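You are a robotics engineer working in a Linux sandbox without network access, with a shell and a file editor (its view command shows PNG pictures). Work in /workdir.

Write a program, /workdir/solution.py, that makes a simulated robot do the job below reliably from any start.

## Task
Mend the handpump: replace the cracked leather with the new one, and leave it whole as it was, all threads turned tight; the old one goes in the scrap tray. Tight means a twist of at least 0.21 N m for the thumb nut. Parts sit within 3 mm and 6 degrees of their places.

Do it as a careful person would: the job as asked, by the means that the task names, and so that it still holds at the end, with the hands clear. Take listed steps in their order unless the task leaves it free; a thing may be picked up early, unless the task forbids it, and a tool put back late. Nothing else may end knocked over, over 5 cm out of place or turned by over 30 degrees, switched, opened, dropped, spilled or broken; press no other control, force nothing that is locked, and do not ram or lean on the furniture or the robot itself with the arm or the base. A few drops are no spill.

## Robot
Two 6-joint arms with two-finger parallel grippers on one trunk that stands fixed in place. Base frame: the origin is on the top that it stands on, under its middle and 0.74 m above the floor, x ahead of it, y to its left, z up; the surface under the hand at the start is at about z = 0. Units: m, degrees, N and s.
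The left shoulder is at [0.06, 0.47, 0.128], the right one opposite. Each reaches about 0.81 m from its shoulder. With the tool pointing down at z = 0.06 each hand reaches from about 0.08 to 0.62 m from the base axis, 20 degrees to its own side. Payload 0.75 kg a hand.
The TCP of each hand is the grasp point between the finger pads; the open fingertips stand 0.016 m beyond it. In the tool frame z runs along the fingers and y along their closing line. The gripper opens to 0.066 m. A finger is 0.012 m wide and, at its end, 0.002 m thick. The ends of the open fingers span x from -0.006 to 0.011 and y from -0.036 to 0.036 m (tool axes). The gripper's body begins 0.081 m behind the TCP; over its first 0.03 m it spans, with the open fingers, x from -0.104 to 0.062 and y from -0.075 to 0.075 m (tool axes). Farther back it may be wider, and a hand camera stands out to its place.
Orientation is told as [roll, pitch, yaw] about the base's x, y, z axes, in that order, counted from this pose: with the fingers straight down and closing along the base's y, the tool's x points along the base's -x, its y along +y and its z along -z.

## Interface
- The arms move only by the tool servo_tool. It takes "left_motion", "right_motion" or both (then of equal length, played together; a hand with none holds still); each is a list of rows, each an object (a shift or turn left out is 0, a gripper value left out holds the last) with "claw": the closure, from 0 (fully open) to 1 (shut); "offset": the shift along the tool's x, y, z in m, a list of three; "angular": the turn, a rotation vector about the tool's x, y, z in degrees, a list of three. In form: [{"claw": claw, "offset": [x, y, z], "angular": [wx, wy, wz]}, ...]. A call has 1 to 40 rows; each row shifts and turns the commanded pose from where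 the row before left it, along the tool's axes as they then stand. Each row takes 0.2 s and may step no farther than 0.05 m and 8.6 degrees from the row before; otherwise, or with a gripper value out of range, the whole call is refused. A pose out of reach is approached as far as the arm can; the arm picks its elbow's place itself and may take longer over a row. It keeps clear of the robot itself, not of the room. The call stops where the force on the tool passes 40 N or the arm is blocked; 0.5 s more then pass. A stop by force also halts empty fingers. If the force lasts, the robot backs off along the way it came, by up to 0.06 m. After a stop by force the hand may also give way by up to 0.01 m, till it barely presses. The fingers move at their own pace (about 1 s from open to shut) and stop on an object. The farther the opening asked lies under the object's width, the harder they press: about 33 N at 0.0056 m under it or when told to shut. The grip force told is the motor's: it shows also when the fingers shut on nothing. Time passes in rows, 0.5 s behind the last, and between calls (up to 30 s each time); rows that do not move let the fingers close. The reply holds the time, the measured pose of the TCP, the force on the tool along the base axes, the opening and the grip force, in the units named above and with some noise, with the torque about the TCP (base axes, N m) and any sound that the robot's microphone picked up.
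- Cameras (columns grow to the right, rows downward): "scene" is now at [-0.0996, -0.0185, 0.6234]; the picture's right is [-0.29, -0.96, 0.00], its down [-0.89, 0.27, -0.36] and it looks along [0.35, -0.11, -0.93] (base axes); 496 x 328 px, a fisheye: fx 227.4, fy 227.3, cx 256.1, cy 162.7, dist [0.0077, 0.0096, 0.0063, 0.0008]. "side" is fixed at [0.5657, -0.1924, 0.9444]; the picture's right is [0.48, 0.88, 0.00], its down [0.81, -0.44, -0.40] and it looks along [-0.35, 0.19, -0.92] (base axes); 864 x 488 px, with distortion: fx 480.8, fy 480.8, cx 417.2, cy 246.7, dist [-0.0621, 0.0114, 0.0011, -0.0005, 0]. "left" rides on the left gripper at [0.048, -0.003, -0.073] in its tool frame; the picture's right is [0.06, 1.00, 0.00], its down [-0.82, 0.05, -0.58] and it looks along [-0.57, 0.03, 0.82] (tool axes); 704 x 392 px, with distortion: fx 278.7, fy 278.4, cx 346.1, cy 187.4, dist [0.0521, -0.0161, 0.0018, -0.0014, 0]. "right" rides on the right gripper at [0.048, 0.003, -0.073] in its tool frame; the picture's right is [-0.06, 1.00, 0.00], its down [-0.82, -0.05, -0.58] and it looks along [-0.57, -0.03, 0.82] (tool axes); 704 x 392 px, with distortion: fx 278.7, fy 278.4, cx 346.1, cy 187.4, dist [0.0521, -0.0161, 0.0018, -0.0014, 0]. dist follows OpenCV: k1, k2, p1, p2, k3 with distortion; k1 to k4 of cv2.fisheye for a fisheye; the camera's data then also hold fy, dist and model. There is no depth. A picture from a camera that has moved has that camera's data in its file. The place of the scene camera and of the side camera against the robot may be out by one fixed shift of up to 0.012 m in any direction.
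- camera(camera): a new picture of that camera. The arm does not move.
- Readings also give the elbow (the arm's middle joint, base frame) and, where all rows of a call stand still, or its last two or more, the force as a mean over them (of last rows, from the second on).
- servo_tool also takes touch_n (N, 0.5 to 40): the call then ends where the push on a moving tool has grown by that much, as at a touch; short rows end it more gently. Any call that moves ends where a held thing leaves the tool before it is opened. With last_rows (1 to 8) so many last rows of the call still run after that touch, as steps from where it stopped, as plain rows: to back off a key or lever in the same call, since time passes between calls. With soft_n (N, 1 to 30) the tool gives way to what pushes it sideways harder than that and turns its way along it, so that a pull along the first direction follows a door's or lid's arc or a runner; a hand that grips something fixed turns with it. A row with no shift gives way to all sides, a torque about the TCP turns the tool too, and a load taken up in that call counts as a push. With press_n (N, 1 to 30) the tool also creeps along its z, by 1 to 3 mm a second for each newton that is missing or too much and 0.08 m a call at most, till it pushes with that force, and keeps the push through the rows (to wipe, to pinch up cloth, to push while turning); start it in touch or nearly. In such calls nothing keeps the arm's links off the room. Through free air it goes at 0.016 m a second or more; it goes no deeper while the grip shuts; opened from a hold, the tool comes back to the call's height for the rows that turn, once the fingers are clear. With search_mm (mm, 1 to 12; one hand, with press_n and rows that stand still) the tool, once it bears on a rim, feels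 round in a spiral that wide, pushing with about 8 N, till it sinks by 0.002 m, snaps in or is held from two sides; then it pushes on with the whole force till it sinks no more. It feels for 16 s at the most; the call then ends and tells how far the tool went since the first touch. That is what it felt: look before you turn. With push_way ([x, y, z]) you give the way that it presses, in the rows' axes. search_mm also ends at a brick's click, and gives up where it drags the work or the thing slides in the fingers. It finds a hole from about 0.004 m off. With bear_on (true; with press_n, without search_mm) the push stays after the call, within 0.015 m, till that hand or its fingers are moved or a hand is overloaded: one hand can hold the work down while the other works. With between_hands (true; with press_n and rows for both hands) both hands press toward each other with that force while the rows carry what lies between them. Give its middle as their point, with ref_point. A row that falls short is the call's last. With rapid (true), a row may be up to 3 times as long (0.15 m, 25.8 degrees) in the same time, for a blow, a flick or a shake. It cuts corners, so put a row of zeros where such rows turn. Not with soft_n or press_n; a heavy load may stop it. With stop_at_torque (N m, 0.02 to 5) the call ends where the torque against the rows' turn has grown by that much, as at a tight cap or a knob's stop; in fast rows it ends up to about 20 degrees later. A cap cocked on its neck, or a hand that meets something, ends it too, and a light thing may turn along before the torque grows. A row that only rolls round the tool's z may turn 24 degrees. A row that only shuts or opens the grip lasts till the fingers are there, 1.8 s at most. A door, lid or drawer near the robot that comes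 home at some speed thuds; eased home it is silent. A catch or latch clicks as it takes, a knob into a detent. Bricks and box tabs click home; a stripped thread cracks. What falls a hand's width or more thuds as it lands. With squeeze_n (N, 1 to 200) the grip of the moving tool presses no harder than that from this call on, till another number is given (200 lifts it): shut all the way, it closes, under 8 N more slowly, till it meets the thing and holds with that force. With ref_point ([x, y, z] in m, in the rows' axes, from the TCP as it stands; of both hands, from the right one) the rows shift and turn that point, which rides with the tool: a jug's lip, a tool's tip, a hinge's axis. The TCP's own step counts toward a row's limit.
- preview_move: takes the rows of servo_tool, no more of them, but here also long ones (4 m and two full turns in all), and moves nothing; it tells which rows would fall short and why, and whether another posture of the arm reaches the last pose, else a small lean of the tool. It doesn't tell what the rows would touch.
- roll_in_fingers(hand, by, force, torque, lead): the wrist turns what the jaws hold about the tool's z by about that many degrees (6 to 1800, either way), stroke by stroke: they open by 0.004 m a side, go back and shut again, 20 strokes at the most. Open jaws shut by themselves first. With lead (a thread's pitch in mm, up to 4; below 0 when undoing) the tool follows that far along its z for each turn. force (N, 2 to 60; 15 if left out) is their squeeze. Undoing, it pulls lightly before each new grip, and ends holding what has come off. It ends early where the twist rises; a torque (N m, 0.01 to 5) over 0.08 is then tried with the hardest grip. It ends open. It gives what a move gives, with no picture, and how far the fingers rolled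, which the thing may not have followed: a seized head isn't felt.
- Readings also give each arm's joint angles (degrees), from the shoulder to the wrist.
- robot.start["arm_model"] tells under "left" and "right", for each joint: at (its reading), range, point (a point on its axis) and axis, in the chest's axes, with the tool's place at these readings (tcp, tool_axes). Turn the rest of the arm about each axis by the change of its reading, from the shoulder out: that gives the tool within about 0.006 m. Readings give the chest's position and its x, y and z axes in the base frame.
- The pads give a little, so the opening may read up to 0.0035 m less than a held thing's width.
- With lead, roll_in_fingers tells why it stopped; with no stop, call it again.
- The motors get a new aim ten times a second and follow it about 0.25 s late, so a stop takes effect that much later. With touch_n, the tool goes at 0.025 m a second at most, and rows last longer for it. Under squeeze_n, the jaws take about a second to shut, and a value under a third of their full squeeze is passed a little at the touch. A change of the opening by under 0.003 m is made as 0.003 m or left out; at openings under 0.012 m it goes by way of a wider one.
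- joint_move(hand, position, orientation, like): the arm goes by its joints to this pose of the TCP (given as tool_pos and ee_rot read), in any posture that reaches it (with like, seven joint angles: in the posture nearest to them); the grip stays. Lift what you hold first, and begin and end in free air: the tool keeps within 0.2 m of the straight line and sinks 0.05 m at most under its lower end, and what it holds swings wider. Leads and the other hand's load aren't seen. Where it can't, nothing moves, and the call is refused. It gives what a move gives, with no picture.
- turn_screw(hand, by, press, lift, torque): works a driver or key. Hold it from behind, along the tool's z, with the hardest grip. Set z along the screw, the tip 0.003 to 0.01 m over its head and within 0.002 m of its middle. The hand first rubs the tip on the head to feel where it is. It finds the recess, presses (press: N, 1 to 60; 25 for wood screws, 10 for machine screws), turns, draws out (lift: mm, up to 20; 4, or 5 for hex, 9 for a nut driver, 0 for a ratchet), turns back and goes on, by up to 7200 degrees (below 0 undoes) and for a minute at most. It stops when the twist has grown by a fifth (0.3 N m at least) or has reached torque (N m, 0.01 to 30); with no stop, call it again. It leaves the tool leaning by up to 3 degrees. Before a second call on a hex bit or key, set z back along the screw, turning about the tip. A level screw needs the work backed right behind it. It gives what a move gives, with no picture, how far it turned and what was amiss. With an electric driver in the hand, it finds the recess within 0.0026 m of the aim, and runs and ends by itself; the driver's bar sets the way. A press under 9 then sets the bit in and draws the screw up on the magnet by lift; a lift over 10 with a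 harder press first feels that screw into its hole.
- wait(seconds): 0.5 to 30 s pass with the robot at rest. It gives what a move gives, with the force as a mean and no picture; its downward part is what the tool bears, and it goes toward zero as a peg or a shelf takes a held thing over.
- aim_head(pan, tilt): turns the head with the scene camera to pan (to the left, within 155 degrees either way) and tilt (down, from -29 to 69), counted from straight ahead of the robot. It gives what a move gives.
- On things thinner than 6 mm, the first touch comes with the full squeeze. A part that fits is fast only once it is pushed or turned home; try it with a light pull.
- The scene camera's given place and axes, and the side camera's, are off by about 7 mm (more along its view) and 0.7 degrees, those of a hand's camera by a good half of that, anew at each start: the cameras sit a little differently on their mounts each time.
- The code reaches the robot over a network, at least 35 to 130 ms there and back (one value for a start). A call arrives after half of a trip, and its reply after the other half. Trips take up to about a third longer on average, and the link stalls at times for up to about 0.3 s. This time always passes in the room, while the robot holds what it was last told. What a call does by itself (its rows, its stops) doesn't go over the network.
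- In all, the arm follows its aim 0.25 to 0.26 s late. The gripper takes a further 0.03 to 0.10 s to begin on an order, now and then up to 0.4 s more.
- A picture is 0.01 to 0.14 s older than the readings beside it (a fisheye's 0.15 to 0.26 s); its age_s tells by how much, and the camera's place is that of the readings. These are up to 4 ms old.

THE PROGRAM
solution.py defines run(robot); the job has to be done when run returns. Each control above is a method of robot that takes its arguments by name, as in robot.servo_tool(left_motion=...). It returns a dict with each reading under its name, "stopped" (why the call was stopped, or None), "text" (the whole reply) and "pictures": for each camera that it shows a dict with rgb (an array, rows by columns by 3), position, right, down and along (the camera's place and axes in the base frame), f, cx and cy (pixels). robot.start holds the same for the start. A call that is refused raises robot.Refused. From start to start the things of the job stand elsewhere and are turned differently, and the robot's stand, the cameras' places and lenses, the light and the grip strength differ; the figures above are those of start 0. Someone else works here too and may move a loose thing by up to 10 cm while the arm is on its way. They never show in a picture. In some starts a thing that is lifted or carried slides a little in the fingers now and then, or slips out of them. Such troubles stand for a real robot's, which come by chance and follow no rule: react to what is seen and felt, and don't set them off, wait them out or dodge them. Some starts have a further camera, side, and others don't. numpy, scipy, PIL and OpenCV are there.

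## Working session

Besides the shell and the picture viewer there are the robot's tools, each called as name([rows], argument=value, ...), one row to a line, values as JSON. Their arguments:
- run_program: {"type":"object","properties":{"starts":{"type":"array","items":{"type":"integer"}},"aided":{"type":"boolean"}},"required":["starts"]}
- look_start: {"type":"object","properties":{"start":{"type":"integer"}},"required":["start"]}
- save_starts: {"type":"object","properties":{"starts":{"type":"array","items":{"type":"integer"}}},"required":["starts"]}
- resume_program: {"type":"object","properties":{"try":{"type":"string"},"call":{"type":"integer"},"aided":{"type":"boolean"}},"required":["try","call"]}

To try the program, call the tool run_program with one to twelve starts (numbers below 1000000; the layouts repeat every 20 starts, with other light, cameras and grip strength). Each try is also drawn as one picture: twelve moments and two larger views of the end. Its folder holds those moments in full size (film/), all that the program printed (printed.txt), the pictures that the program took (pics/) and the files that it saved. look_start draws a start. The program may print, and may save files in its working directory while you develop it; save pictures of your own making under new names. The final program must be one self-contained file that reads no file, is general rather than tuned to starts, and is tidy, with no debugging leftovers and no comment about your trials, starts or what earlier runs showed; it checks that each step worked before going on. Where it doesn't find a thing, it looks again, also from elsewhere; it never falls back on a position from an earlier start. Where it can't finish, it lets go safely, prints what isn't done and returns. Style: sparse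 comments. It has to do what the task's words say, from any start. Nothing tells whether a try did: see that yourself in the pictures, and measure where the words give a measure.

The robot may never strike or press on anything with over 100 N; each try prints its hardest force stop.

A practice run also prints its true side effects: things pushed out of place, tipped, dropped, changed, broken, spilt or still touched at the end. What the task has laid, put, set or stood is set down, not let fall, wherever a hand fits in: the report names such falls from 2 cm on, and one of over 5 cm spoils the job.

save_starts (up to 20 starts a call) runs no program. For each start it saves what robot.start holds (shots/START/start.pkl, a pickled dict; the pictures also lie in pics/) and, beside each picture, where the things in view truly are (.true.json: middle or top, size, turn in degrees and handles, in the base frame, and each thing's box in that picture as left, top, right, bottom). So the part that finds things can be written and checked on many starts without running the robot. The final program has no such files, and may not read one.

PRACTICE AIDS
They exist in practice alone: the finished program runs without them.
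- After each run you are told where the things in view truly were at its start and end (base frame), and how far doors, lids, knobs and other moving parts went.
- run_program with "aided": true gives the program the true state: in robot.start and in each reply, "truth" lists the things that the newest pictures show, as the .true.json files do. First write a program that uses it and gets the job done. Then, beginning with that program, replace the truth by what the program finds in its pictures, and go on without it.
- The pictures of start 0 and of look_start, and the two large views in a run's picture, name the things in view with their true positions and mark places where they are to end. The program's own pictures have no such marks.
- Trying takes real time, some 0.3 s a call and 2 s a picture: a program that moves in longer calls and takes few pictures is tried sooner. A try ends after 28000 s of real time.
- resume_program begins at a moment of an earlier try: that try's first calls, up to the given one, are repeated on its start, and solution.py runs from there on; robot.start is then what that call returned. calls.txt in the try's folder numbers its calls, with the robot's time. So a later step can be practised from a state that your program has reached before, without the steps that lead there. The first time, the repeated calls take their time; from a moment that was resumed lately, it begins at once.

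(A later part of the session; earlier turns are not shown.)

View /workdir/tmp/a.png

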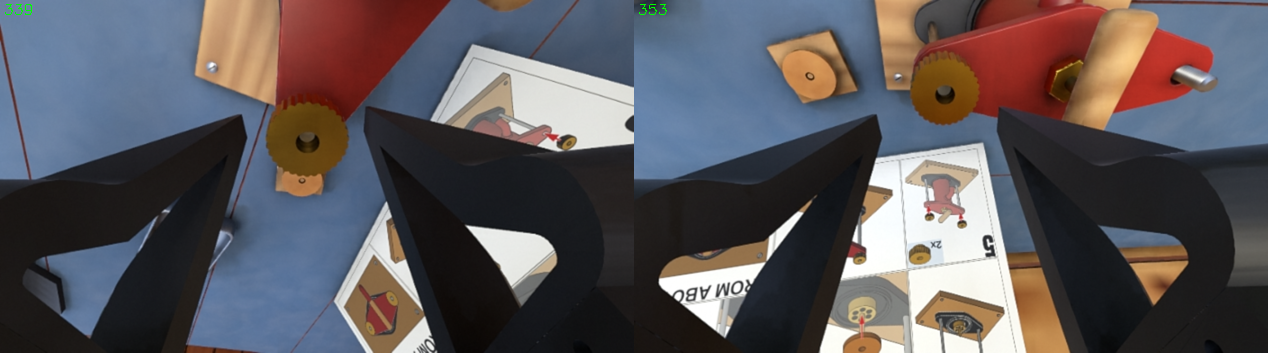

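```bash
cd /workdir && wc -l src/*.py && cat dev/mk.sh && cat src/g_job.py
```

```text
  102 src/a_base.py
  276 src/b_vis.py
  122 src/b_world.py
  128 src/b_xfind.py
   62 src/c_kin.py
  315 src/d_rig.py
  168 src/e_space.py
  288 src/f_bench.py
  456 src/g_job.py
 1917 total
#!/bin/bash
cd /workdir; cat src/[a-z]_*.py "$@" > solution.py; python3 -m py_compile solution.py


# ---------------------------------------------------------------- the job

ASIDE, LYING = 'aside', 'lying'
SNUG, TIGHT = 0.24, 0.31


class Job(Bench):
    def places(self, thing, goal):
        """Poses where a thing may be put for this goal, each with a cost, the cheapest first."""
        if goal is self.tray:
            return [(0, pose(self.tray.frame[:3, 3] + TRAY_FLOOR * Z))]
        if goal is not ASIDE and goal is not LYING:
            return [(0, goal)]
        base, view = self.rig.base(), self.overview
        spots = apply(base, [(x, y, 0) for x in np.arange(0.1, 0.52, 0.02) for y in np.arange(-0.4, 0.54, 0.02)])
        bare = cKDTree(view.grid[view.layer(TABLE, 0) < 0.3]).query(spots)[0] > thing.radius + 0.04
        points = self.obstacles(thing)
        low, high = (cKDTree(points[points[:, 2] > height, :2]).query(spots[:, :2])[0] - thing.radius for height in (-1, 0.1))
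        cramped = np.maximum(0.06 - low, 0) + np.maximum(0.11 - high, 0)
        options = []
        for k in np.flatnonzero(bare & (low > 0.03) & (high > 0.06) & (spots[:, 0] < WALL_X - thing.radius - 0.08)):
            inward = (apply(base, self.nearest_arm(spots[k]).chain.shoulder) - spots[k])[:2]
            cost = 20 * norm(spots[k]) + 20 * abs(norm(inward) - 0.38) + 150 * cramped[k]
            if goal is LYING:
                options += [(cost, shifted(self.turned_round(thing, heading(inward) + angle), spots[k])) for angle in (-120, 120)]
            else:
                options += [(cost + 0.01 * abs(angle), pose(spots[k], spin('z', angle)))
                            for angle in ([0] if thing.round else range(-180, 180, 30))]
        return sorted(options, key=lambda option: option[0])

    def turned_round(self, thing, angle):
        """A fallen thing's pose with its top toward a heading. A small one is raised so far that it drops onto its foot."""
        turn = spin('z', -heading(thing.frame[:, 2])) @ thing.frame[:3, :3]
        if thing.symmetric:
            turn = turn_onto(turn[:, 2], spin('y', 35) @ Z) @ turn
        return thing.laid(spin('z', angle) @ turn)

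    def hover(self, thing, place, points):
        """How far over a place a thing is well clear of what sticks up there."""
        under = points[np.linalg.norm(points[:, :2] - place[:2, 3], axis=1) < min(thing.radius, 0.028), 2]
        return max(under.max(initial=0) - place[2, 3] + 0.013, 0.035)

    def grips(self, thing):
        """The tool's poses in the thing's frame that may hold it, each with a cost."""
        grip = thing.grip
        leans = sorted({*grip.leans, *(-lean for lean in grip.leans)})
        rolls, sides = ((0,), (0,)) if thing.round else (range(-20, 21, 10), (0, 180))
        for lean, roll, side in itertools.product(leans, rolls, sides):
            turn = spin('z', side) @ rot(roll * X) @ spin('y', lean) @ DOWN
            yield 0.2 * np.hypot(lean, 1.3 * roll), pose(grip.height * Z, turn) @ pose(-np.array(grip.pad))

    def grasp(self, thing, grip):
        """The tool's pose for a grip, with the fingertips kept off what the thing lies on."""
        tool = thing.frame @ grip
        if thing.seated or (thing is self.leather and self.on_peg):
            return tool
        return shifted(tool, max(thing.foot + 0.0008 - Hull(finger_shape(thing.grip.opening)).lowest(tool), 0) * Z)

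    def way_in(self, thing, tool, rise):
        """From how far and from where the hand comes to a thing: from above, but along the fingers to a fallen one."""
        return (0.045 + thing.grip.width / 2, -tool[:3, 2]) if thing.fallen else (rise, Z)

    def best_place(self, space, thing, grip, places, least=-np.inf):
        """The score and pose of the best place for a thing held by this grip, if it beats the least."""
        best = least, None
        for cost, place in places:
            if BEST - cost <= best[0] + 0.5:
                break
            rise = self.hover(thing, place, space.points)
            for turn in thing.spins() if tilt(place) < 5 else [pose()]:
                tool = place @ turn @ grip
                score = space.rate(tool, rise) - cost
                if thing.fallen and score > best[0]:
                    score = min(score, space.rate(tool, *self.way_in(thing, tool, rise)) - cost)
                if score > best[0]:
                    best = score, place @ turn
                if best[0] > BEST - cost - 0.5:
                    break
        return best

    def plan(self, thing, goal):
        """The arm and the grip that serve best both where the thing lies and where it is to go, and that place; or None."""
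        points, places, options = self.obstacles(thing), self.places(thing, goal), []
        rise, start = self.hover(thing, thing.frame, points), thing.frame
        if thing.round and tilt(start) > 8:
            level_line = unit(np.cross(Z, start[:3, 2]))
            start = start @ pose(turn=spin('z', heading(start[:3, :3].T @ level_line) - 90))
        for arm in self.arms:
            space = Space(arm, points, thing.grip.opening)
            for cost, grip in self.grips(thing):
                rated = []
                for turn in thing.spins():
                    tool = start @ turn @ grip
                    if tilt(tool) < 52 and tool[2, 2] < 0 and (abs(tool[2, 1]) < 0.1 or not thing.round):
                        rated.append((space.rate(self.grasp(thing, inv(thing.frame) @ tool), *self.way_in(thing, tool, rise)), tool))
                if rated:
                    score, tool = max(rated, key=lambda option: option[0])
                    options.append((score - cost, space, inv(thing.frame) @ tool))
        best = -np.inf, None
        for score, space, grip in sorted(options, key=lambda option: -option[0]):
            if score + BEST <= best[0] + 0.5 or score == -np.inf:
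                break
            end, place = self.best_place(space, thing, grip, places, best[0] - score)
            if place is not None:
                best = score + end, (space.arm, grip, place)
        return best[1]

    def choose(self, thing, goal):
        """Picks the arm, the grip and the next stop of a thing on its way to the goal.

        A fallen thing is first stood up or turned round. What no grip brings all the way is first set down within reach.
        """
        for stop in (ASIDE, LYING) if thing.fallen else (goal, ASIDE):
            found = self.plan(thing, stop)
            if found:
                thing.bound_for = found[2] if stop is LYING else stop
                return found[:2]
        raise Trouble(f'no hand can bring the {thing.name} there')

    def see(self, arm, thing):
        """Makes sure of a thing by sight. The cracked leather is too dark for that against the iron and the fingers."""
        faint = thing is self.cracked and (thing.seated or thing.holder)
        if not (self.look(arm, thing) or faint or self.look(arm, thing)):
            thing.lost = not thing.holder
            thing.mistakes += thing.lost
            raise Trouble(f'the {thing.name} is not seen where it should be')

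    def take(self, thing, arm, grip):
        rise, planned = self.hover(thing, thing.frame, self.obstacles(thing)), thing.frame
        far, way = self.way_in(thing, thing.frame @ grip, rise)
        arm.open(thing.grip.opening)
        self.travel(arm, arm.joints_for(shifted(self.grasp(thing, grip), far * way)))
        for distance in (far, 0.016, 0.003):
            arm.settle(shifted(self.grasp(thing, grip), distance * way), *((3, 4, 2) if distance == far else (1, 2, 1.2)))
            self.see(arm, thing)
            if norm(gap(thing.frame, planned)[:3]) > 0.012:
                raise Trouble(f'the {thing.name} has moved')
        arm.settle(self.grasp(thing, grip), 0.8, 1.0, 1.0)
        arm.open(0, thing.grip.squeeze)
        if not -0.005 < arm.opening - thing.grip.width < 0.003:
            arm.open(thing.grip.opening)
            raise Trouble(f'the grip on the {thing.name} failed')
        start = thing.frame
        arm.hold(thing)
        self.on_peg &= thing is not self.leather
        while thing.pose[2, 3] < start[2, 3] + rise - 0.004:
            if arm.push(shifted(arm.tool(), (start[2, 3] + rise - thing.pose[2, 3]) * Z), 0.005, 16) > 0.004:
                arm.push(start @ inv(thing.frame))
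                self.release(arm, rise)
                raise Trouble(f'the {thing.name} does not come off')
            self.see(arm, thing)

    def release(self, arm, rise):
        arm.relax()
        opening, (far, way) = arm.held.grip.opening, self.way_in(arm.held, arm.tool(), rise)
        thing = arm.let_go()
        self.found(thing, thing.frame if thing.fallen else upright(thing.frame))
        arm.open(opening)
        arm.rise(0.018, way)
        thing.lost = not (self.look(arm, thing) or self.look(arm, thing))
        arm.rise(far - 0.018, way)

    def over(self, thing, place, height):
        """The tool's pose that holds a thing so high over its place."""
        if thing.round and tilt(place) < 5:
            place = pose(place[:3, 3], upright(thing.pose))
        return shifted(place, height * Z) @ inv(thing.frame)

    def thread(self, arm, thing, place, entry):
        """Lines the held thing up just over the pin or studs and dips it onto them, anew if it drifts off."""
        point = apply(thing.frame, FLANGE_HEIGHT * Z * (thing is self.barrel))

        def depth():
            return place[2, 3] + entry - thing.pose[2, 3]

        def off_by(limit):
            aligned = arm.raised(self.over(thing, place, entry), np.clip(-depth(), 0, 0.006))
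            miss = gap(aligned @ pose(point), arm.tool() @ pose(point))
            return depth() < 0.001 and norm(miss[:2]) + (0.0007 * abs(miss[5]) - 0.0005) * (not thing.round) > limit

        arm.settle(self.over(thing, place, entry + 0.007), 1, 2, point=point)
        self.see(arm, thing)
        for attempt in range(9):
            arm.settle(arm.raised(self.over(thing, place, entry), 0.003), 0.45, 1.5, 0.7, point)
            self.see(arm, thing)
            if attempt > 4 or not off_by(0.0006 + 0.0001 * attempt):
                limit = 0.0016 if attempt < 8 else np.inf
                arm.dip(lambda: depth() > 0.003 or off_by(limit))
                if not off_by(limit):
                    break
        if depth() < 0.002:
            arm.feel_in()

    def put(self, arm, thing, goal, entry=0.0):
        """Sets the held thing down. From `entry` over its place on, it has to slide over a pin or the studs."""
        space = Space(arm, self.obstacles(), thing.grip.opening, margin=0.3)
        _, place = self.best_place(space, thing, inv(thing.frame), self.places(thing, goal))
        if place is None:
            raise Trouble(f'the {arm.hand} hand cannot bring the {thing.name} there')
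        rise = self.hover(thing, place, space.points)
        if goal is self.tray:
            self.travel(arm, arm.joints_for(arm.raised(place @ inv(thing.frame), 0.09)))
            self.see(arm, goal)
            place = pose(self.places(thing, goal)[0][1][:3, 3], place)
        self.travel(arm, arm.joints_for(shifted(place, rise * Z) @ inv(thing.frame)))
        check, planned = self.see if entry else self.look, thing.frame
        check(arm, thing)
        if tilt(inv(planned) @ thing.frame) > 6:
            raise Trouble(f'the {thing.name} has turned in the fingers')
        arm.settle(self.over(thing, place, rise if entry else 0.012 + 0.004 * thing.misses), 2)
        check(arm, thing)
        if entry:
            self.thread(arm, thing, place, entry)
        beyond, slack = (0.004, 0.003) if entry else (0.008, 0.008 + 0.002 * thing.misses)
        short = arm.push(self.over(thing, place, -beyond)) - beyond
        if thing is self.barrel and entry and short > slack:
            arm.feel_in()
            short = arm.push(self.over(thing, place, -beyond)) - beyond
        if short > slack:
            arm.move(self.over(thing, place, rise), 0.005, free=False)
            raise Trouble(f'the {thing.name} does not go down into its place')
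        if thing is self.barrel and (entry or self.stroke):
            standing, home = thing.pose, shifted(arm.tool(), -(self.stroke + 0.005) * Z)
            self.set_stroke(arm.push(home, 0.003 if self.stroke else 0.0015, 22) - 0.005)
            thing.frame = inv(arm.tool()) @ standing
        if entry:
            thing.frame = inv(arm.tool()) @ pose(place[:3, 3], thing.pose)
        self.release(arm, rise)
        if goal is self.tray:
            goal.lost = thing.lost = True

    def arrived(self, thing, goal):
        if thing.holder or thing.lost:
            return False
        if goal is ASIDE:
            return thing.foot < 0.008
        if goal is self.tray:
            return (np.abs(apply(inv(goal.frame), thing.frame[:3, 3])) < [0.04, 0.03, 0.015]).all()
        return thing.seated and thing.frame[2, 3] < goal[2, 3] + 0.0025

    def carry(self, thing, goal, entry=0.0):
        """Brings a thing to its goal from wherever it is. After two misses it is set down and taken anew."""
        for _ in range(5):
            for item in (goal, thing):
                if isinstance(item, Thing) and item.lost:
                    self.seek(item)
            if self.arrived(thing, goal):
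                thing.misses = 0
                return
            if not thing.holder:
                self.take(thing, *self.choose(thing, goal))
            elif thing.misses % 3 == 2 and thing.bound_for is goal:
                thing.bound_for = ASIDE
            try:
                self.put(thing.holder, thing, thing.bound_for, entry * (thing.bound_for is goal))
            except Trouble:
                thing.misses += 1
                raise
        raise Trouble(f'the {thing.name} does not stay in its place')

    def astride(self, arm, nut, height, twist):
        """The lean and the joint readings of the most upright pose that reaches over a nut's stud."""
        point = np.r_[nut.frame[:2, 3], nut.frame[2, 3] + nut.grip.height + height]
        outward = unit((point - arm.frames(arm.joints)[0][:3, 3]) * [1, 1, 0])
        for lean in range(30):
            joints = arm.joints_for(pose(point, rot(lean * np.cross(outward, Z)) @ DOWN) @ pose(-np.array(nut.grip.pad)))
            if joints is not None and arm.chain.room(np.r_[joints[:5], 0]) > 11:
                return lean, np.r_[joints[:5], twist]
        return np.inf, None

    def centre(self, arm, nut, height, *margins):
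        joints = self.astride(arm, nut, height, arm.joints[5])[1]
        if joints is None:
            raise Trouble(f'the {arm.hand} arm does not reach the {nut.name}')
        arm.settle(arm.frames(joints)[6], *margins)

    def straddle(self, nut):
        """Brings the hand that reaches it best over a nut on its stud. Tells the arm, and how far its wrist may turn either way."""
        arm = min(self.arms, key=lambda arm: (self.astride(arm, nut, 0, 0)[0], arm is not self.nearest_arm(nut.frame[:3, 3])))
        arm.open(nut.grip.opening)
        self.travel(arm, self.astride(arm, nut, 0.036, np.clip(arm.joints[5], -110, 110))[1])
        self.see(arm, nut)
        self.centre(arm, nut, 0.012, 1.5, 2, 1.5)
        self.centre(arm, nut, 0, 1.5, 2, 1.5)
        return arm, 165 if arm.joints[4] < 92 else 122

    def wind_back(self, arm, nut, angle):
        """Opens the fingers round a nut and turns the wrist back. Tells how high the nut stands over the flange."""
        arm.open(nut.grip.opening)
        self.centre(arm, nut, 0, 2.5, 2, 2)
        if arm.twist(angle, stop_at_torque=0.3):
            arm.relax()
            raise Trouble(f'the {arm.hand} hand met something at the {nut.name}')
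        self.centre(arm, nut, 0, 1.2)
        self.see(arm, nut)
        self.centre(arm, nut, 0, 0.7)
        return nut.frame[2, 3] - FLANGE_TOP

    def clasp(self, arm, nut):
        """Shuts the fingers on a nut, and again if that draws the hand off its height."""
        for _ in range(4):
            arm.open(0)
            if abs(apply(arm.tool(), nut.grip.pad)[2] - nut.frame[2, 3] - nut.grip.height) < 0.003:
                return
            arm.open(nut.grip.opening)
            self.centre(arm, nut, 0, 0.7)
        raise Trouble(f'the grip on the {nut.name} failed')

    def turn(self, arm, nut, angle, pace, **options):
        """Turns the gripped nut until the wrist stands at an angle. Tells what stopped it, if anything."""
        stop = arm.twist(angle, pace, **options)
        if stop:
            arm.relax()
        if arm.opening < 0.8 * nut.grip.width or norm((apply(arm.tool(), nut.grip.pad) - nut.frame[:3, 3])[:2]) > 0.005:
            arm.open(FULL_OPENING)
            raise Trouble(f'the fingers lost the {nut.name}')
        return stop

    def leave(self, arm, nut):
        arm.open(nut.grip.opening)
        self.centre(arm, nut, 0.01, 2.5, 3, 2)
        arm.twist(np.clip(arm.aim[5] * arm.chain.sense, -110, 110))
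        self.centre(arm, nut, 0.03, 3, 4, 2)

    def undo(self, nut):
        """Turns a nut back until it rises no more."""
        (arm, end), heights = self.straddle(nut), [-1.0, -1.0]
        while heights[-1] < THREAD - 0.002 or heights[-1] - heights[-2] > 0.35 * PITCH * end / 180:
            if len(heights) > 20:
                raise Trouble(f'the {nut.name} does not come undone')
            heights.append(self.wind_back(arm, nut, end))
            self.clasp(arm, nut)
            self.turn(arm, nut, end - 30, 10)
            self.turn(arm, nut, -end, 20)
        self.leave(arm, nut)

    def run_down(self, nut):
        """Starts a nut on its thread and turns it down to just over the flange, which one nut alone would tip."""
        arm, end = self.straddle(nut)
        for _ in range(20):
            height = self.wind_back(arm, nut, -end)
            left = (height - 0.0008) / PITCH * 360
            if left > 30:
                self.clasp(arm, nut)
                if height > THREAD - 0.0015:
                    arm.push(shifted(arm.tool(), -0.001 * Z), 0.001, 5)
                stop = self.turn(arm, nut, min(left - end, end), 20 if height > 0.003 else 10, stop_at_torque=0.15)
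            if left < 2 * end or (stop and height < 0.003):
                return self.leave(arm, nut)
        raise Trouble(f'the {nut.name} does not go down its thread')

    def tighten(self, nut, ease=0):
        """Turns a nut on in small steps until it is tight, then back by `ease`. Tells how far it had to go."""
        arm, end = self.straddle(nut)
        for stroke in range(6):
            if self.wind_back(arm, nut, -end) > 0.003:
                raise Trouble(f'the {nut.name} stands too high')
            self.clasp(arm, nut)
            angle, twist, snug = -end, 0.0, 0
            while angle < end:
                angle += 2 if twist > 0.1 or angle < 6 - end else 7
                self.turn(arm, nut, angle, 4, rest=3)
                twist = (twist + arm.torque) / 2
                snug = snug + 1 if twist > SNUG else 0
                if twist > (SNUG if ease else TIGHT) or snug > 6:
                    arm.twist(angle - 1.5)
                    if ease:
                        self.wind_back(arm, nut, ease)
                        self.clasp(arm, nut)
                        self.turn(arm, nut, 0, 10)
                    self.leave(arm, nut)
                    return angle + end + 2 * end * stroke
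        raise Trouble(f'the {nut.name} does not get tight')

    def tighten_evenly(self):
        """Tightens the nuts in turn until one is found to be tight already.

        The first nut tips the barrel against the other, so it is eased again to let the barrel sit flat.
        """
        self.tighten(self.nuts[1], 75)
        for visit, nut in enumerate(self.nuts * 3):
            if self.tighten(nut) < 25 and visit > 1:
                return
        raise Trouble('the thumb nuts do not stay tight')

    def remove(self, nut):
        if nut.lost:
            self.seek(nut)
        if nut.seated:
            self.undo(nut)
        self.carry(nut, ASIDE)

    def restore(self, nut):
        self.carry(nut, shifted(self.seats[nut], THREAD * Z), STUD_TOP - FLANGE_TOP - THREAD)
        self.run_down(nut)

    def restore_barrel(self):
        self.carry(self.barrel, self.seats[self.barrel], STUD_TOP - BARREL_FOOT - FLANGE_HEIGHT)
        self.sight_barrel()

    def back_off(self):
        for arm in self.arms:
            if Space(arm, self.obstacles(), arm.opening, arm.held).clearance(arm.joints) < 0.012:
                arm.rise(0.03)

    def persist(self, step, *arguments):
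        for _ in range(9):
            try:
                return step(*arguments)
            except Trouble as trouble:
                print('Trying again:', trouble)
            with contextlib.suppress(Trouble):
                self.back_off()
        return step(*arguments)

    def steps(self):
        seats = self.seats
        return [('find the new leather', self.seek, self.leather),
                ('find the scrap tray', self.seek, self.tray),
                *((f'take off the {nut.name}', self.remove, nut) for nut in self.nuts),
                ('lift off the barrel', self.carry, self.barrel, ASIDE),
                ('take off the weight', self.carry, self.weight, ASIDE),
                ('lay the cracked leather in the tray', self.carry, self.cracked, self.tray),
                ('fit the new leather', self.carry, self.leather, seats[self.leather], PIN_TOP - SEAT_TOP),
                ('put the weight back', self.carry, self.weight, seats[self.weight], PIN_TOP - SEAT_TOP - LEATHER_HEIGHT),
                ('put the barrel back', self.restore_barrel),
                *((f'screw on the {nut.name}', self.restore, nut) for nut in self.nuts),
                ('tighten the thumb nuts', self.tighten_evenly)]

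    def give_up(self):
        """Sets down what a hand holds and takes the hands away, as far as that can be done."""
        for arm in self.arms:
            with contextlib.suppress(Trouble):
                self.back_off()
                if arm.held:
                    self.persist(lambda: arm.held and self.put(arm, arm.held, ASIDE))
            with contextlib.suppress(Trouble):
                self.park(arm)


def run(robot):
    job = Job(robot)
    steps = job.steps()
    try:
        job.survey()
        while steps:
            job.persist(*steps[0][1:])
            steps.pop(0)
        for arm in job.arms:
            job.persist(job.park, arm)
        print('The pump is mended.')
    except Trouble as trouble:
        print(f'Stopped: {trouble}. Not done:', '; '.join(step[0] for step in steps) or 'take the hands away')
        job.give_up()
```

```bash
cd /workdir && cat src/d_rig.py
```

```text
# ---------------------------------------------------------------- the robot, and where its hands truly are

FULL_OPENING = 0.066
SOFTNESS = np.array([0, 0.2, 0.145, 0.7, 0.7, 0])  # how far a joint sags from its aim for each N m
DRAG = np.array([0.1, 0.95, 0.33, 0.1, 0.15, 0.12])  # how far a joint that has slid trails its aim
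JUMP = np.array([0.12, 0.24, 0.18, 0.3, 0.3, 0.3])  # the least that a sticking joint moves
LEVERS = np.array([8.0, 8.0, 6.0, 3.5, 3.5, 0.8])  # mm at the fingers for each degree
NEUTRAL = np.array([0.0, 0, 60, 0, 90, 0])
SHOULDER, WRIST = np.eye(6)[[1, 5]]
ARM_DOUBT = np.r_[1.2, 1.0, 1.0, 2.5, 2.5, 2.5, 0.003, 0.003, 0.004, 0.3, 0.3, 0.3, 0.1, 0.1, [0.001] * 3, [0.15] * 3]
DOUBT = np.r_[0.015, 0.015, 2.0, ARM_DOUBT, ARM_DOUBT]
OFFSETS, MOUNT, SAG, REST = slice(0, 6), slice(6, 12), slice(12, 14), slice(14, 20)


class Rig:
    """Keeps a Kalman filter over the pump's place and each arm's errors, fed by the fits of the pictures.

    An arm's errors: an offset of each joint, the camera's seat on the hand, the sag of shoulder and
    elbow under load, and a rest that holds only near the present pose. Poses are in the pump's frame.
    """

    def __init__(self, robot):
        self.robot, self.reply = robot, robot.start
        self.state, self.cover = np.zeros(len(DOUBT)), np.diag(DOUBT ** 2)
        self.arms = [Arm(self, hand, 3 + k * len(ARM_DOUBT)) for k, hand in enumerate(HANDS)]
        for arm in self.arms:
            arm.errors[SAG] = 0.03, 0.2

    def call(self, name, **arguments):
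        try:
            reply = getattr(self.robot, name)(**arguments)
        except self.robot.Refused as refusal:
            raise Trouble(f'the robot refused a call ({refusal})')
        if 'left_tool_pos' in reply:
            self.reply = reply
            for arm in self.arms:
                arm.read(arm.told(reply))
        return reply

    def picture(self, camera):
        return Picture(self.call('camera', camera=camera)['pictures'][camera])

    def base(self):
        """The robot's base frame."""
        return inv(pose((*self.state[:2], 0), spin('z', self.state[2])))

    def learn(self, predict, fit_with, accept):
        """Fits the pose that predict() gives from the state, and takes the result in if it is accepted."""
        frame, slope = predict(), np.zeros((6, len(self.state)))
        for k, step in enumerate(0.01 * DOUBT):
            self.state[k] += step
            slope[:, k] = gap(predict(), frame) / step
            self.state[k] -= step
        cover = slope @ self.cover @ slope.T
        fit = fit_with(frame, cover)
        if not accept(fit):
            return False
        gain = self.cover @ slope.T @ np.linalg.inv(cover)
        self.state += gain @ gap(fit.frame, frame)
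        self.cover -= gain @ (cover - fit.cover) @ gain.T
        self.cover = (self.cover + self.cover.T) / 2
        return True


class Arm:
    def __init__(self, rig, hand, first):
        self.rig, self.hand, self.chain = rig, hand, Chain(rig.reply, hand)
        self.span = slice(first, first + len(ARM_DOUBT))
        self.seat, self.held = None, None
        self.bias, self.drag = np.zeros(6), DRAG
        self.read(self.told(rig.reply))
        self.restart()
        self.seen_at = self.joints
        self.home = self.chain.solve(pose((0.24, 0.42 * np.sign(self.chain.shoulder[1]), 0.32), DOWN), NEUTRAL)

    @property
    def errors(self):
        return self.rig.state[self.span]

    @property
    def opening(self):
        return self.rig.reply[self.hand + '_grip_width']

    @property
    def force(self):
        """The upward force on the tool and its load."""
        return self.rig.reply[self.hand + '_wrist_force'][2] + self.burden

    @property
    def torque(self):
        """The twist against turning clockwise."""
        return self.rig.reply[self.hand + '_ft_torque'][2]

    @property
    def burden(self):
        return self.held.weight if self.held else 0

    def told(self, reply):
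        turn = Rotation.from_euler('xyz', reply[self.hand + '_ee_rot'], degrees=True).as_matrix()
        return pose(reply[self.hand + '_tool_pos'], turn @ DOWN)

    def read(self, tool):
        near = np.delete(self.rig.reply[self.hand + '_joint angles'], 2)
        joints = self.chain.solve(tool, near)
        self.joints = near if joints is None else joints
        self.load = self.torques(self.joints)[1:3]

    def torques(self, joints):
        frames = self.chain.frames(joints)
        return self.chain.loads(frames) - self.burden * np.degrees(self.chain.jacobian(frames)[2])

    def bend(self):
        return self.errors[OFFSETS] + np.r_[0, self.errors[SAG] * self.load, 0, 0, 0]

    def frames(self, joints):
        """Where the links and the tool truly are at these readings."""
        frames = self.chain.frames(joints + self.bend())
        return self.rig.base() @ np.array(frames[:6] + [nudged(frames[6], self.errors[REST])])

    def tool(self):
        return self.frames(self.joints)[6]

    def mount(self):
        return nudged(self.seat, self.errors[MOUNT])

    def camera(self):
        return self.tool() @ self.mount()

    def joints_for(self, tool, near=NEUTRAL):
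        """The readings at which the tool truly is at that pose, or None."""
        bend = self.bend()
        joints = self.chain.solve(nudged(inv(self.rig.base()) @ tool, -self.errors[REST]), near + bend)
        return None if joints is None else joints - bend

    def forget(self):
        """Lets the local rest of the error fade by how far the arm went since its last picture."""
        share = np.exp(-(0.02 + norm((self.joints - self.seen_at) * LEVERS) / 80))
        rest = np.arange(self.span.start, self.span.stop)[REST]
        self.rig.state[rest] *= share
        self.rig.cover[rest] *= share
        self.rig.cover[:, rest] *= share
        self.rig.cover[rest, rest] += (1 - share ** 2) * ARM_DOUBT[REST] ** 2
        self.seen_at = self.joints

    def picture(self):
        picture = self.rig.picture(self.hand)
        if self.seat is None:
            self.seat = inv(self.told(self.rig.reply)) @ picture.told
        self.forget()
        return picture

    def send(self, aims, rest=0, **options):
        """Commands a chain of joint aims, one row each, then some still rows. Tells what stopped it, if anything."""
        tools = [self.chain.frames(joints)[6] for joints in [self.aim] + aims]
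        steps = [inv(a) @ b for a, b in zip(tools, tools[1:])] + [np.eye(4)] * rest
        rows = [{'offset': step[:3, 3].tolist(), 'angular': rotvec(step).tolist()} for step in steps]
        for first in range(0, len(rows), 40):
            reply = self.rig.call('servo_tool', **{self.hand + '_motion': rows[first:first + 40]}, **options)
            self.aim = aims[min(first + 40, len(aims)) - 1]
            stop = reply['stopped'] or ('out of reach' in reply['text'] and 'out of reach')
            if stop:
                self.restart()
            self.check_grip()
            if stop:
                return stop
        return None

    def check_grip(self):
        if self.held and self.opening < 0.4 * self.held.grip.width:
            thing = self.let_go()
            thing.lost = True
            raise Trouble(f'the {thing.name} slipped out of the fingers')

    def restart(self):
        """After a stop the robot holds the tool where it is."""
        self.aim = self.holding_aim(self.joints)

    def holding_aim(self, joints):
        return joints + self.bias - SOFTNESS * self.torques(joints)

    def anchor(self):
        """In free air, sets the robot's commanded pose outright, since rows only shift it and it drifts."""
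        aim = self.holding_aim(self.joints)
        tool = self.chain.frames(aim)[6]
        angles = Rotation.from_matrix(tool[:3, :3] @ DOWN).as_euler('xyz', degrees=True)
        with contextlib.suppress(Trouble):
            self.rig.call('joint_move', hand=self.hand, position=tool[:3, 3].tolist(), orientation=angles.tolist(),
                          like=np.insert(aim, 2, 0).tolist())
            self.aim = aim
        self.check_grip()

    def follow(self, path, rest=1, free=True):
        """Goes along joint readings, aiming each joint ahead by its sag and friction.

        In free air the lag that is left at the end corrects both, and nothing may stop the arm.
        """
        aims, joints, start, way = [], self.joints, self.joints, np.zeros(6)
        for point in path:
            going = np.abs(point - joints) > 0.3 * JUMP
            way, joints = np.where(going, np.sign(point - joints), way), np.where(going, point, joints)
            aims.append(self.holding_aim(joints) + way * self.drag)
        if len(path) == 1:
            aims[0] += way * np.maximum(0.3 * JUMP - way * (aims[0] - self.aim), 0)
        stop = self.send(aims, rest)
        if free:
            if stop:
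                raise Trouble(f'the {self.hand} arm was stopped ({stop})')
            lag = self.aim - self.holding_aim(self.joints)
            slid = (way != 0) & (np.abs(self.joints - start) > 0.5 * JUMP)
            excess = np.where(slid, lag - way * self.drag, lag - np.clip(lag, -self.drag - JUMP, self.drag + JUMP))
            self.bias = self.bias + 0.45 * excess
            self.drag = np.clip(self.drag + 0.25 * way * excess, 0.4 * DRAG, 1.8 * DRAG)
        return stop

    def move(self, goal, pace=0.01, rest=1, free=True):
        """Goes straight to a pose."""
        start, path = self.tool(), [self.joints]
        way = gap(goal, start)
        count = int(np.ceil(max(norm(way[:3]) / pace, norm(way[3:]) / 5, 1)))
        for k in range(count):
            path.append(self.joints_for(nudged(start, way * (k + 1) / count), path[-1]))
            if path[-1] is None or self.chain.room(path[-1]) < 0:
                raise Trouble(f'the {self.hand} arm does not reach far enough')
        return self.follow(path[1:], rest, free)

    def settle(self, goal, side=0.6, height=1.5, turn=0.8, point=(0, 0, 0), tries=12):
        """Brings a point of the tool to where it is at the goal pose, within so many mm and degrees.

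        Each try moves those joints whose jumps are likely to leave the least error.
        """
        if norm(gap(goal, self.tool()) / [0.004, 0.004, 0.004, 3, 3, 3]) > 1:
            self.move(goal)
        scale = 1 / np.array([side / 1000, side / 1000, height / 1000, turn, turn, turn])
        for attempt in range(tries):
            frames = self.frames(self.joints)
            frames[6] = frames[6] @ pose(point)
            miss = gap(goal @ pose(point), frames[6]) * scale
            if max(norm(miss[:2]), abs(miss[2]), norm(miss[3:])) < 1 + 0.05 * attempt:
                return
            slope, options = self.chain.jacobian(frames) * scale[:, None], []
            for chosen in np.array(list(itertools.product((0, 1), repeat=6)))[1:]:
                move = np.linalg.lstsq(slope * chosen, miss, rcond=1e-4)[0]
                move = chosen * np.sign(move) * np.clip(np.abs(move), JUMP, 4)
                options.append((norm(miss - slope @ move) ** 2 + norm(slope * chosen * 0.4 * JUMP) ** 2, move))
            move = min(options, key=lambda option: option[0])[1]
            count = int(max(np.abs(move * LEVERS).max() / 10, np.abs(move).sum() / 5)) + 1
            self.follow([self.joints + move * (k + 1) / count for k in range(count)])

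    def push(self, goal, step=0.002, force=10):
        """Goes straight up or down to a pose in short steps, unless something holds it back. Tells how far it stays from it."""
        left = goal[2, 3] - self.tool()[2, 3]
        way, left = np.sign(left), abs(left)
        short = left
        for _ in range(int(left / step) + 10):
            short = max(min(short, left) - step, left - 0.014)
            stop = self.move(shifted(goal, -way * short * Z), step / 2, rest=2, free=False)
            if not stop and -way * self.force > force:
                stop = self.send([self.aim], 3)
            left = way * (goal[2, 3] - self.tool()[2, 3])
            if stop or left < 0.0005 or -way * self.force > force:
                break
        return left

    def raised(self, goal, height):
        """The pose from which the shoulder alone brings the tool down by this height to the goal."""
        joints = self.joints_for(goal, self.joints)
        if joints is None:
            raise Trouble(f'the {self.hand} arm does not reach far enough')
        return self.frames(joints + SHOULDER * height / self.chain.jacobian(self.frames(joints))[2, 1])[6]

    def dip(self, done):
        """Sinks by the shoulder alone, with the other joints at ease so that they stay as they stick."""
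        aim = self.holding_aim(self.joints)
        aim[1] = max(self.aim[1], aim[1] + self.drag[1] - 0.3)
        for step in range(1, 14):
            if self.send([aim + 0.2 * step * SHOULDER], 2) or self.force > 10 or done():
                break

    def feel_in(self):
        """Presses lightly down and feels round until the held thing slides onto its pin."""
        self.rig.call('servo_tool', **{self.hand + '_motion': [{}, {}]}, press_n=8, search_mm=4, push_way=(-self.tool()[2, :3]).tolist())
        self.restart()
        self.check_grip()

    def rise(self, height, way=Z):
        """Goes straight up or out or, where the arm is too short for that, lifts by the shoulder."""
        top = self.joints_for(shifted(self.tool(), height * way), self.joints)
        if top is not None and self.chain.room(top) > 2:
            return self.move(shifted(self.tool(), height * way), 0.006, free=False)
        lift = SHOULDER * height / self.chain.jacobian(self.frames(self.joints))[2, 1]
        return self.follow([self.joints + lift * share for share in np.linspace(0.2, 1, 5)], free=False)

    def relax(self):
        self.follow([self.joints], free=False)

    def twist(self, angle, pace=20, **options):
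        """Turns the last joint alone, until it stands so far clockwise."""
        way = WRIST * (angle * self.chain.sense - self.aim[5])
        count = int(abs(way[5]) / pace) + 1
        return self.send([self.aim + way * (k + 1) / count for k in range(count)], **options)

    def open(self, width, squeeze=200):
        claw = float(np.clip(1 - width / FULL_OPENING, 0, 1))
        if self.rig.call('servo_tool', **{self.hand + '_motion': [{'claw': claw}]}, squeeze_n=squeeze)['stopped']:
            self.restart()

    def hold(self, thing):
        thing.frame, thing.holder, thing.seated, self.held = inv(self.tool()) @ thing.frame, self, False, thing

    def let_go(self):
        thing = self.held
        thing.frame, thing.holder, self.held = thing.pose, None, None
        return thing
```

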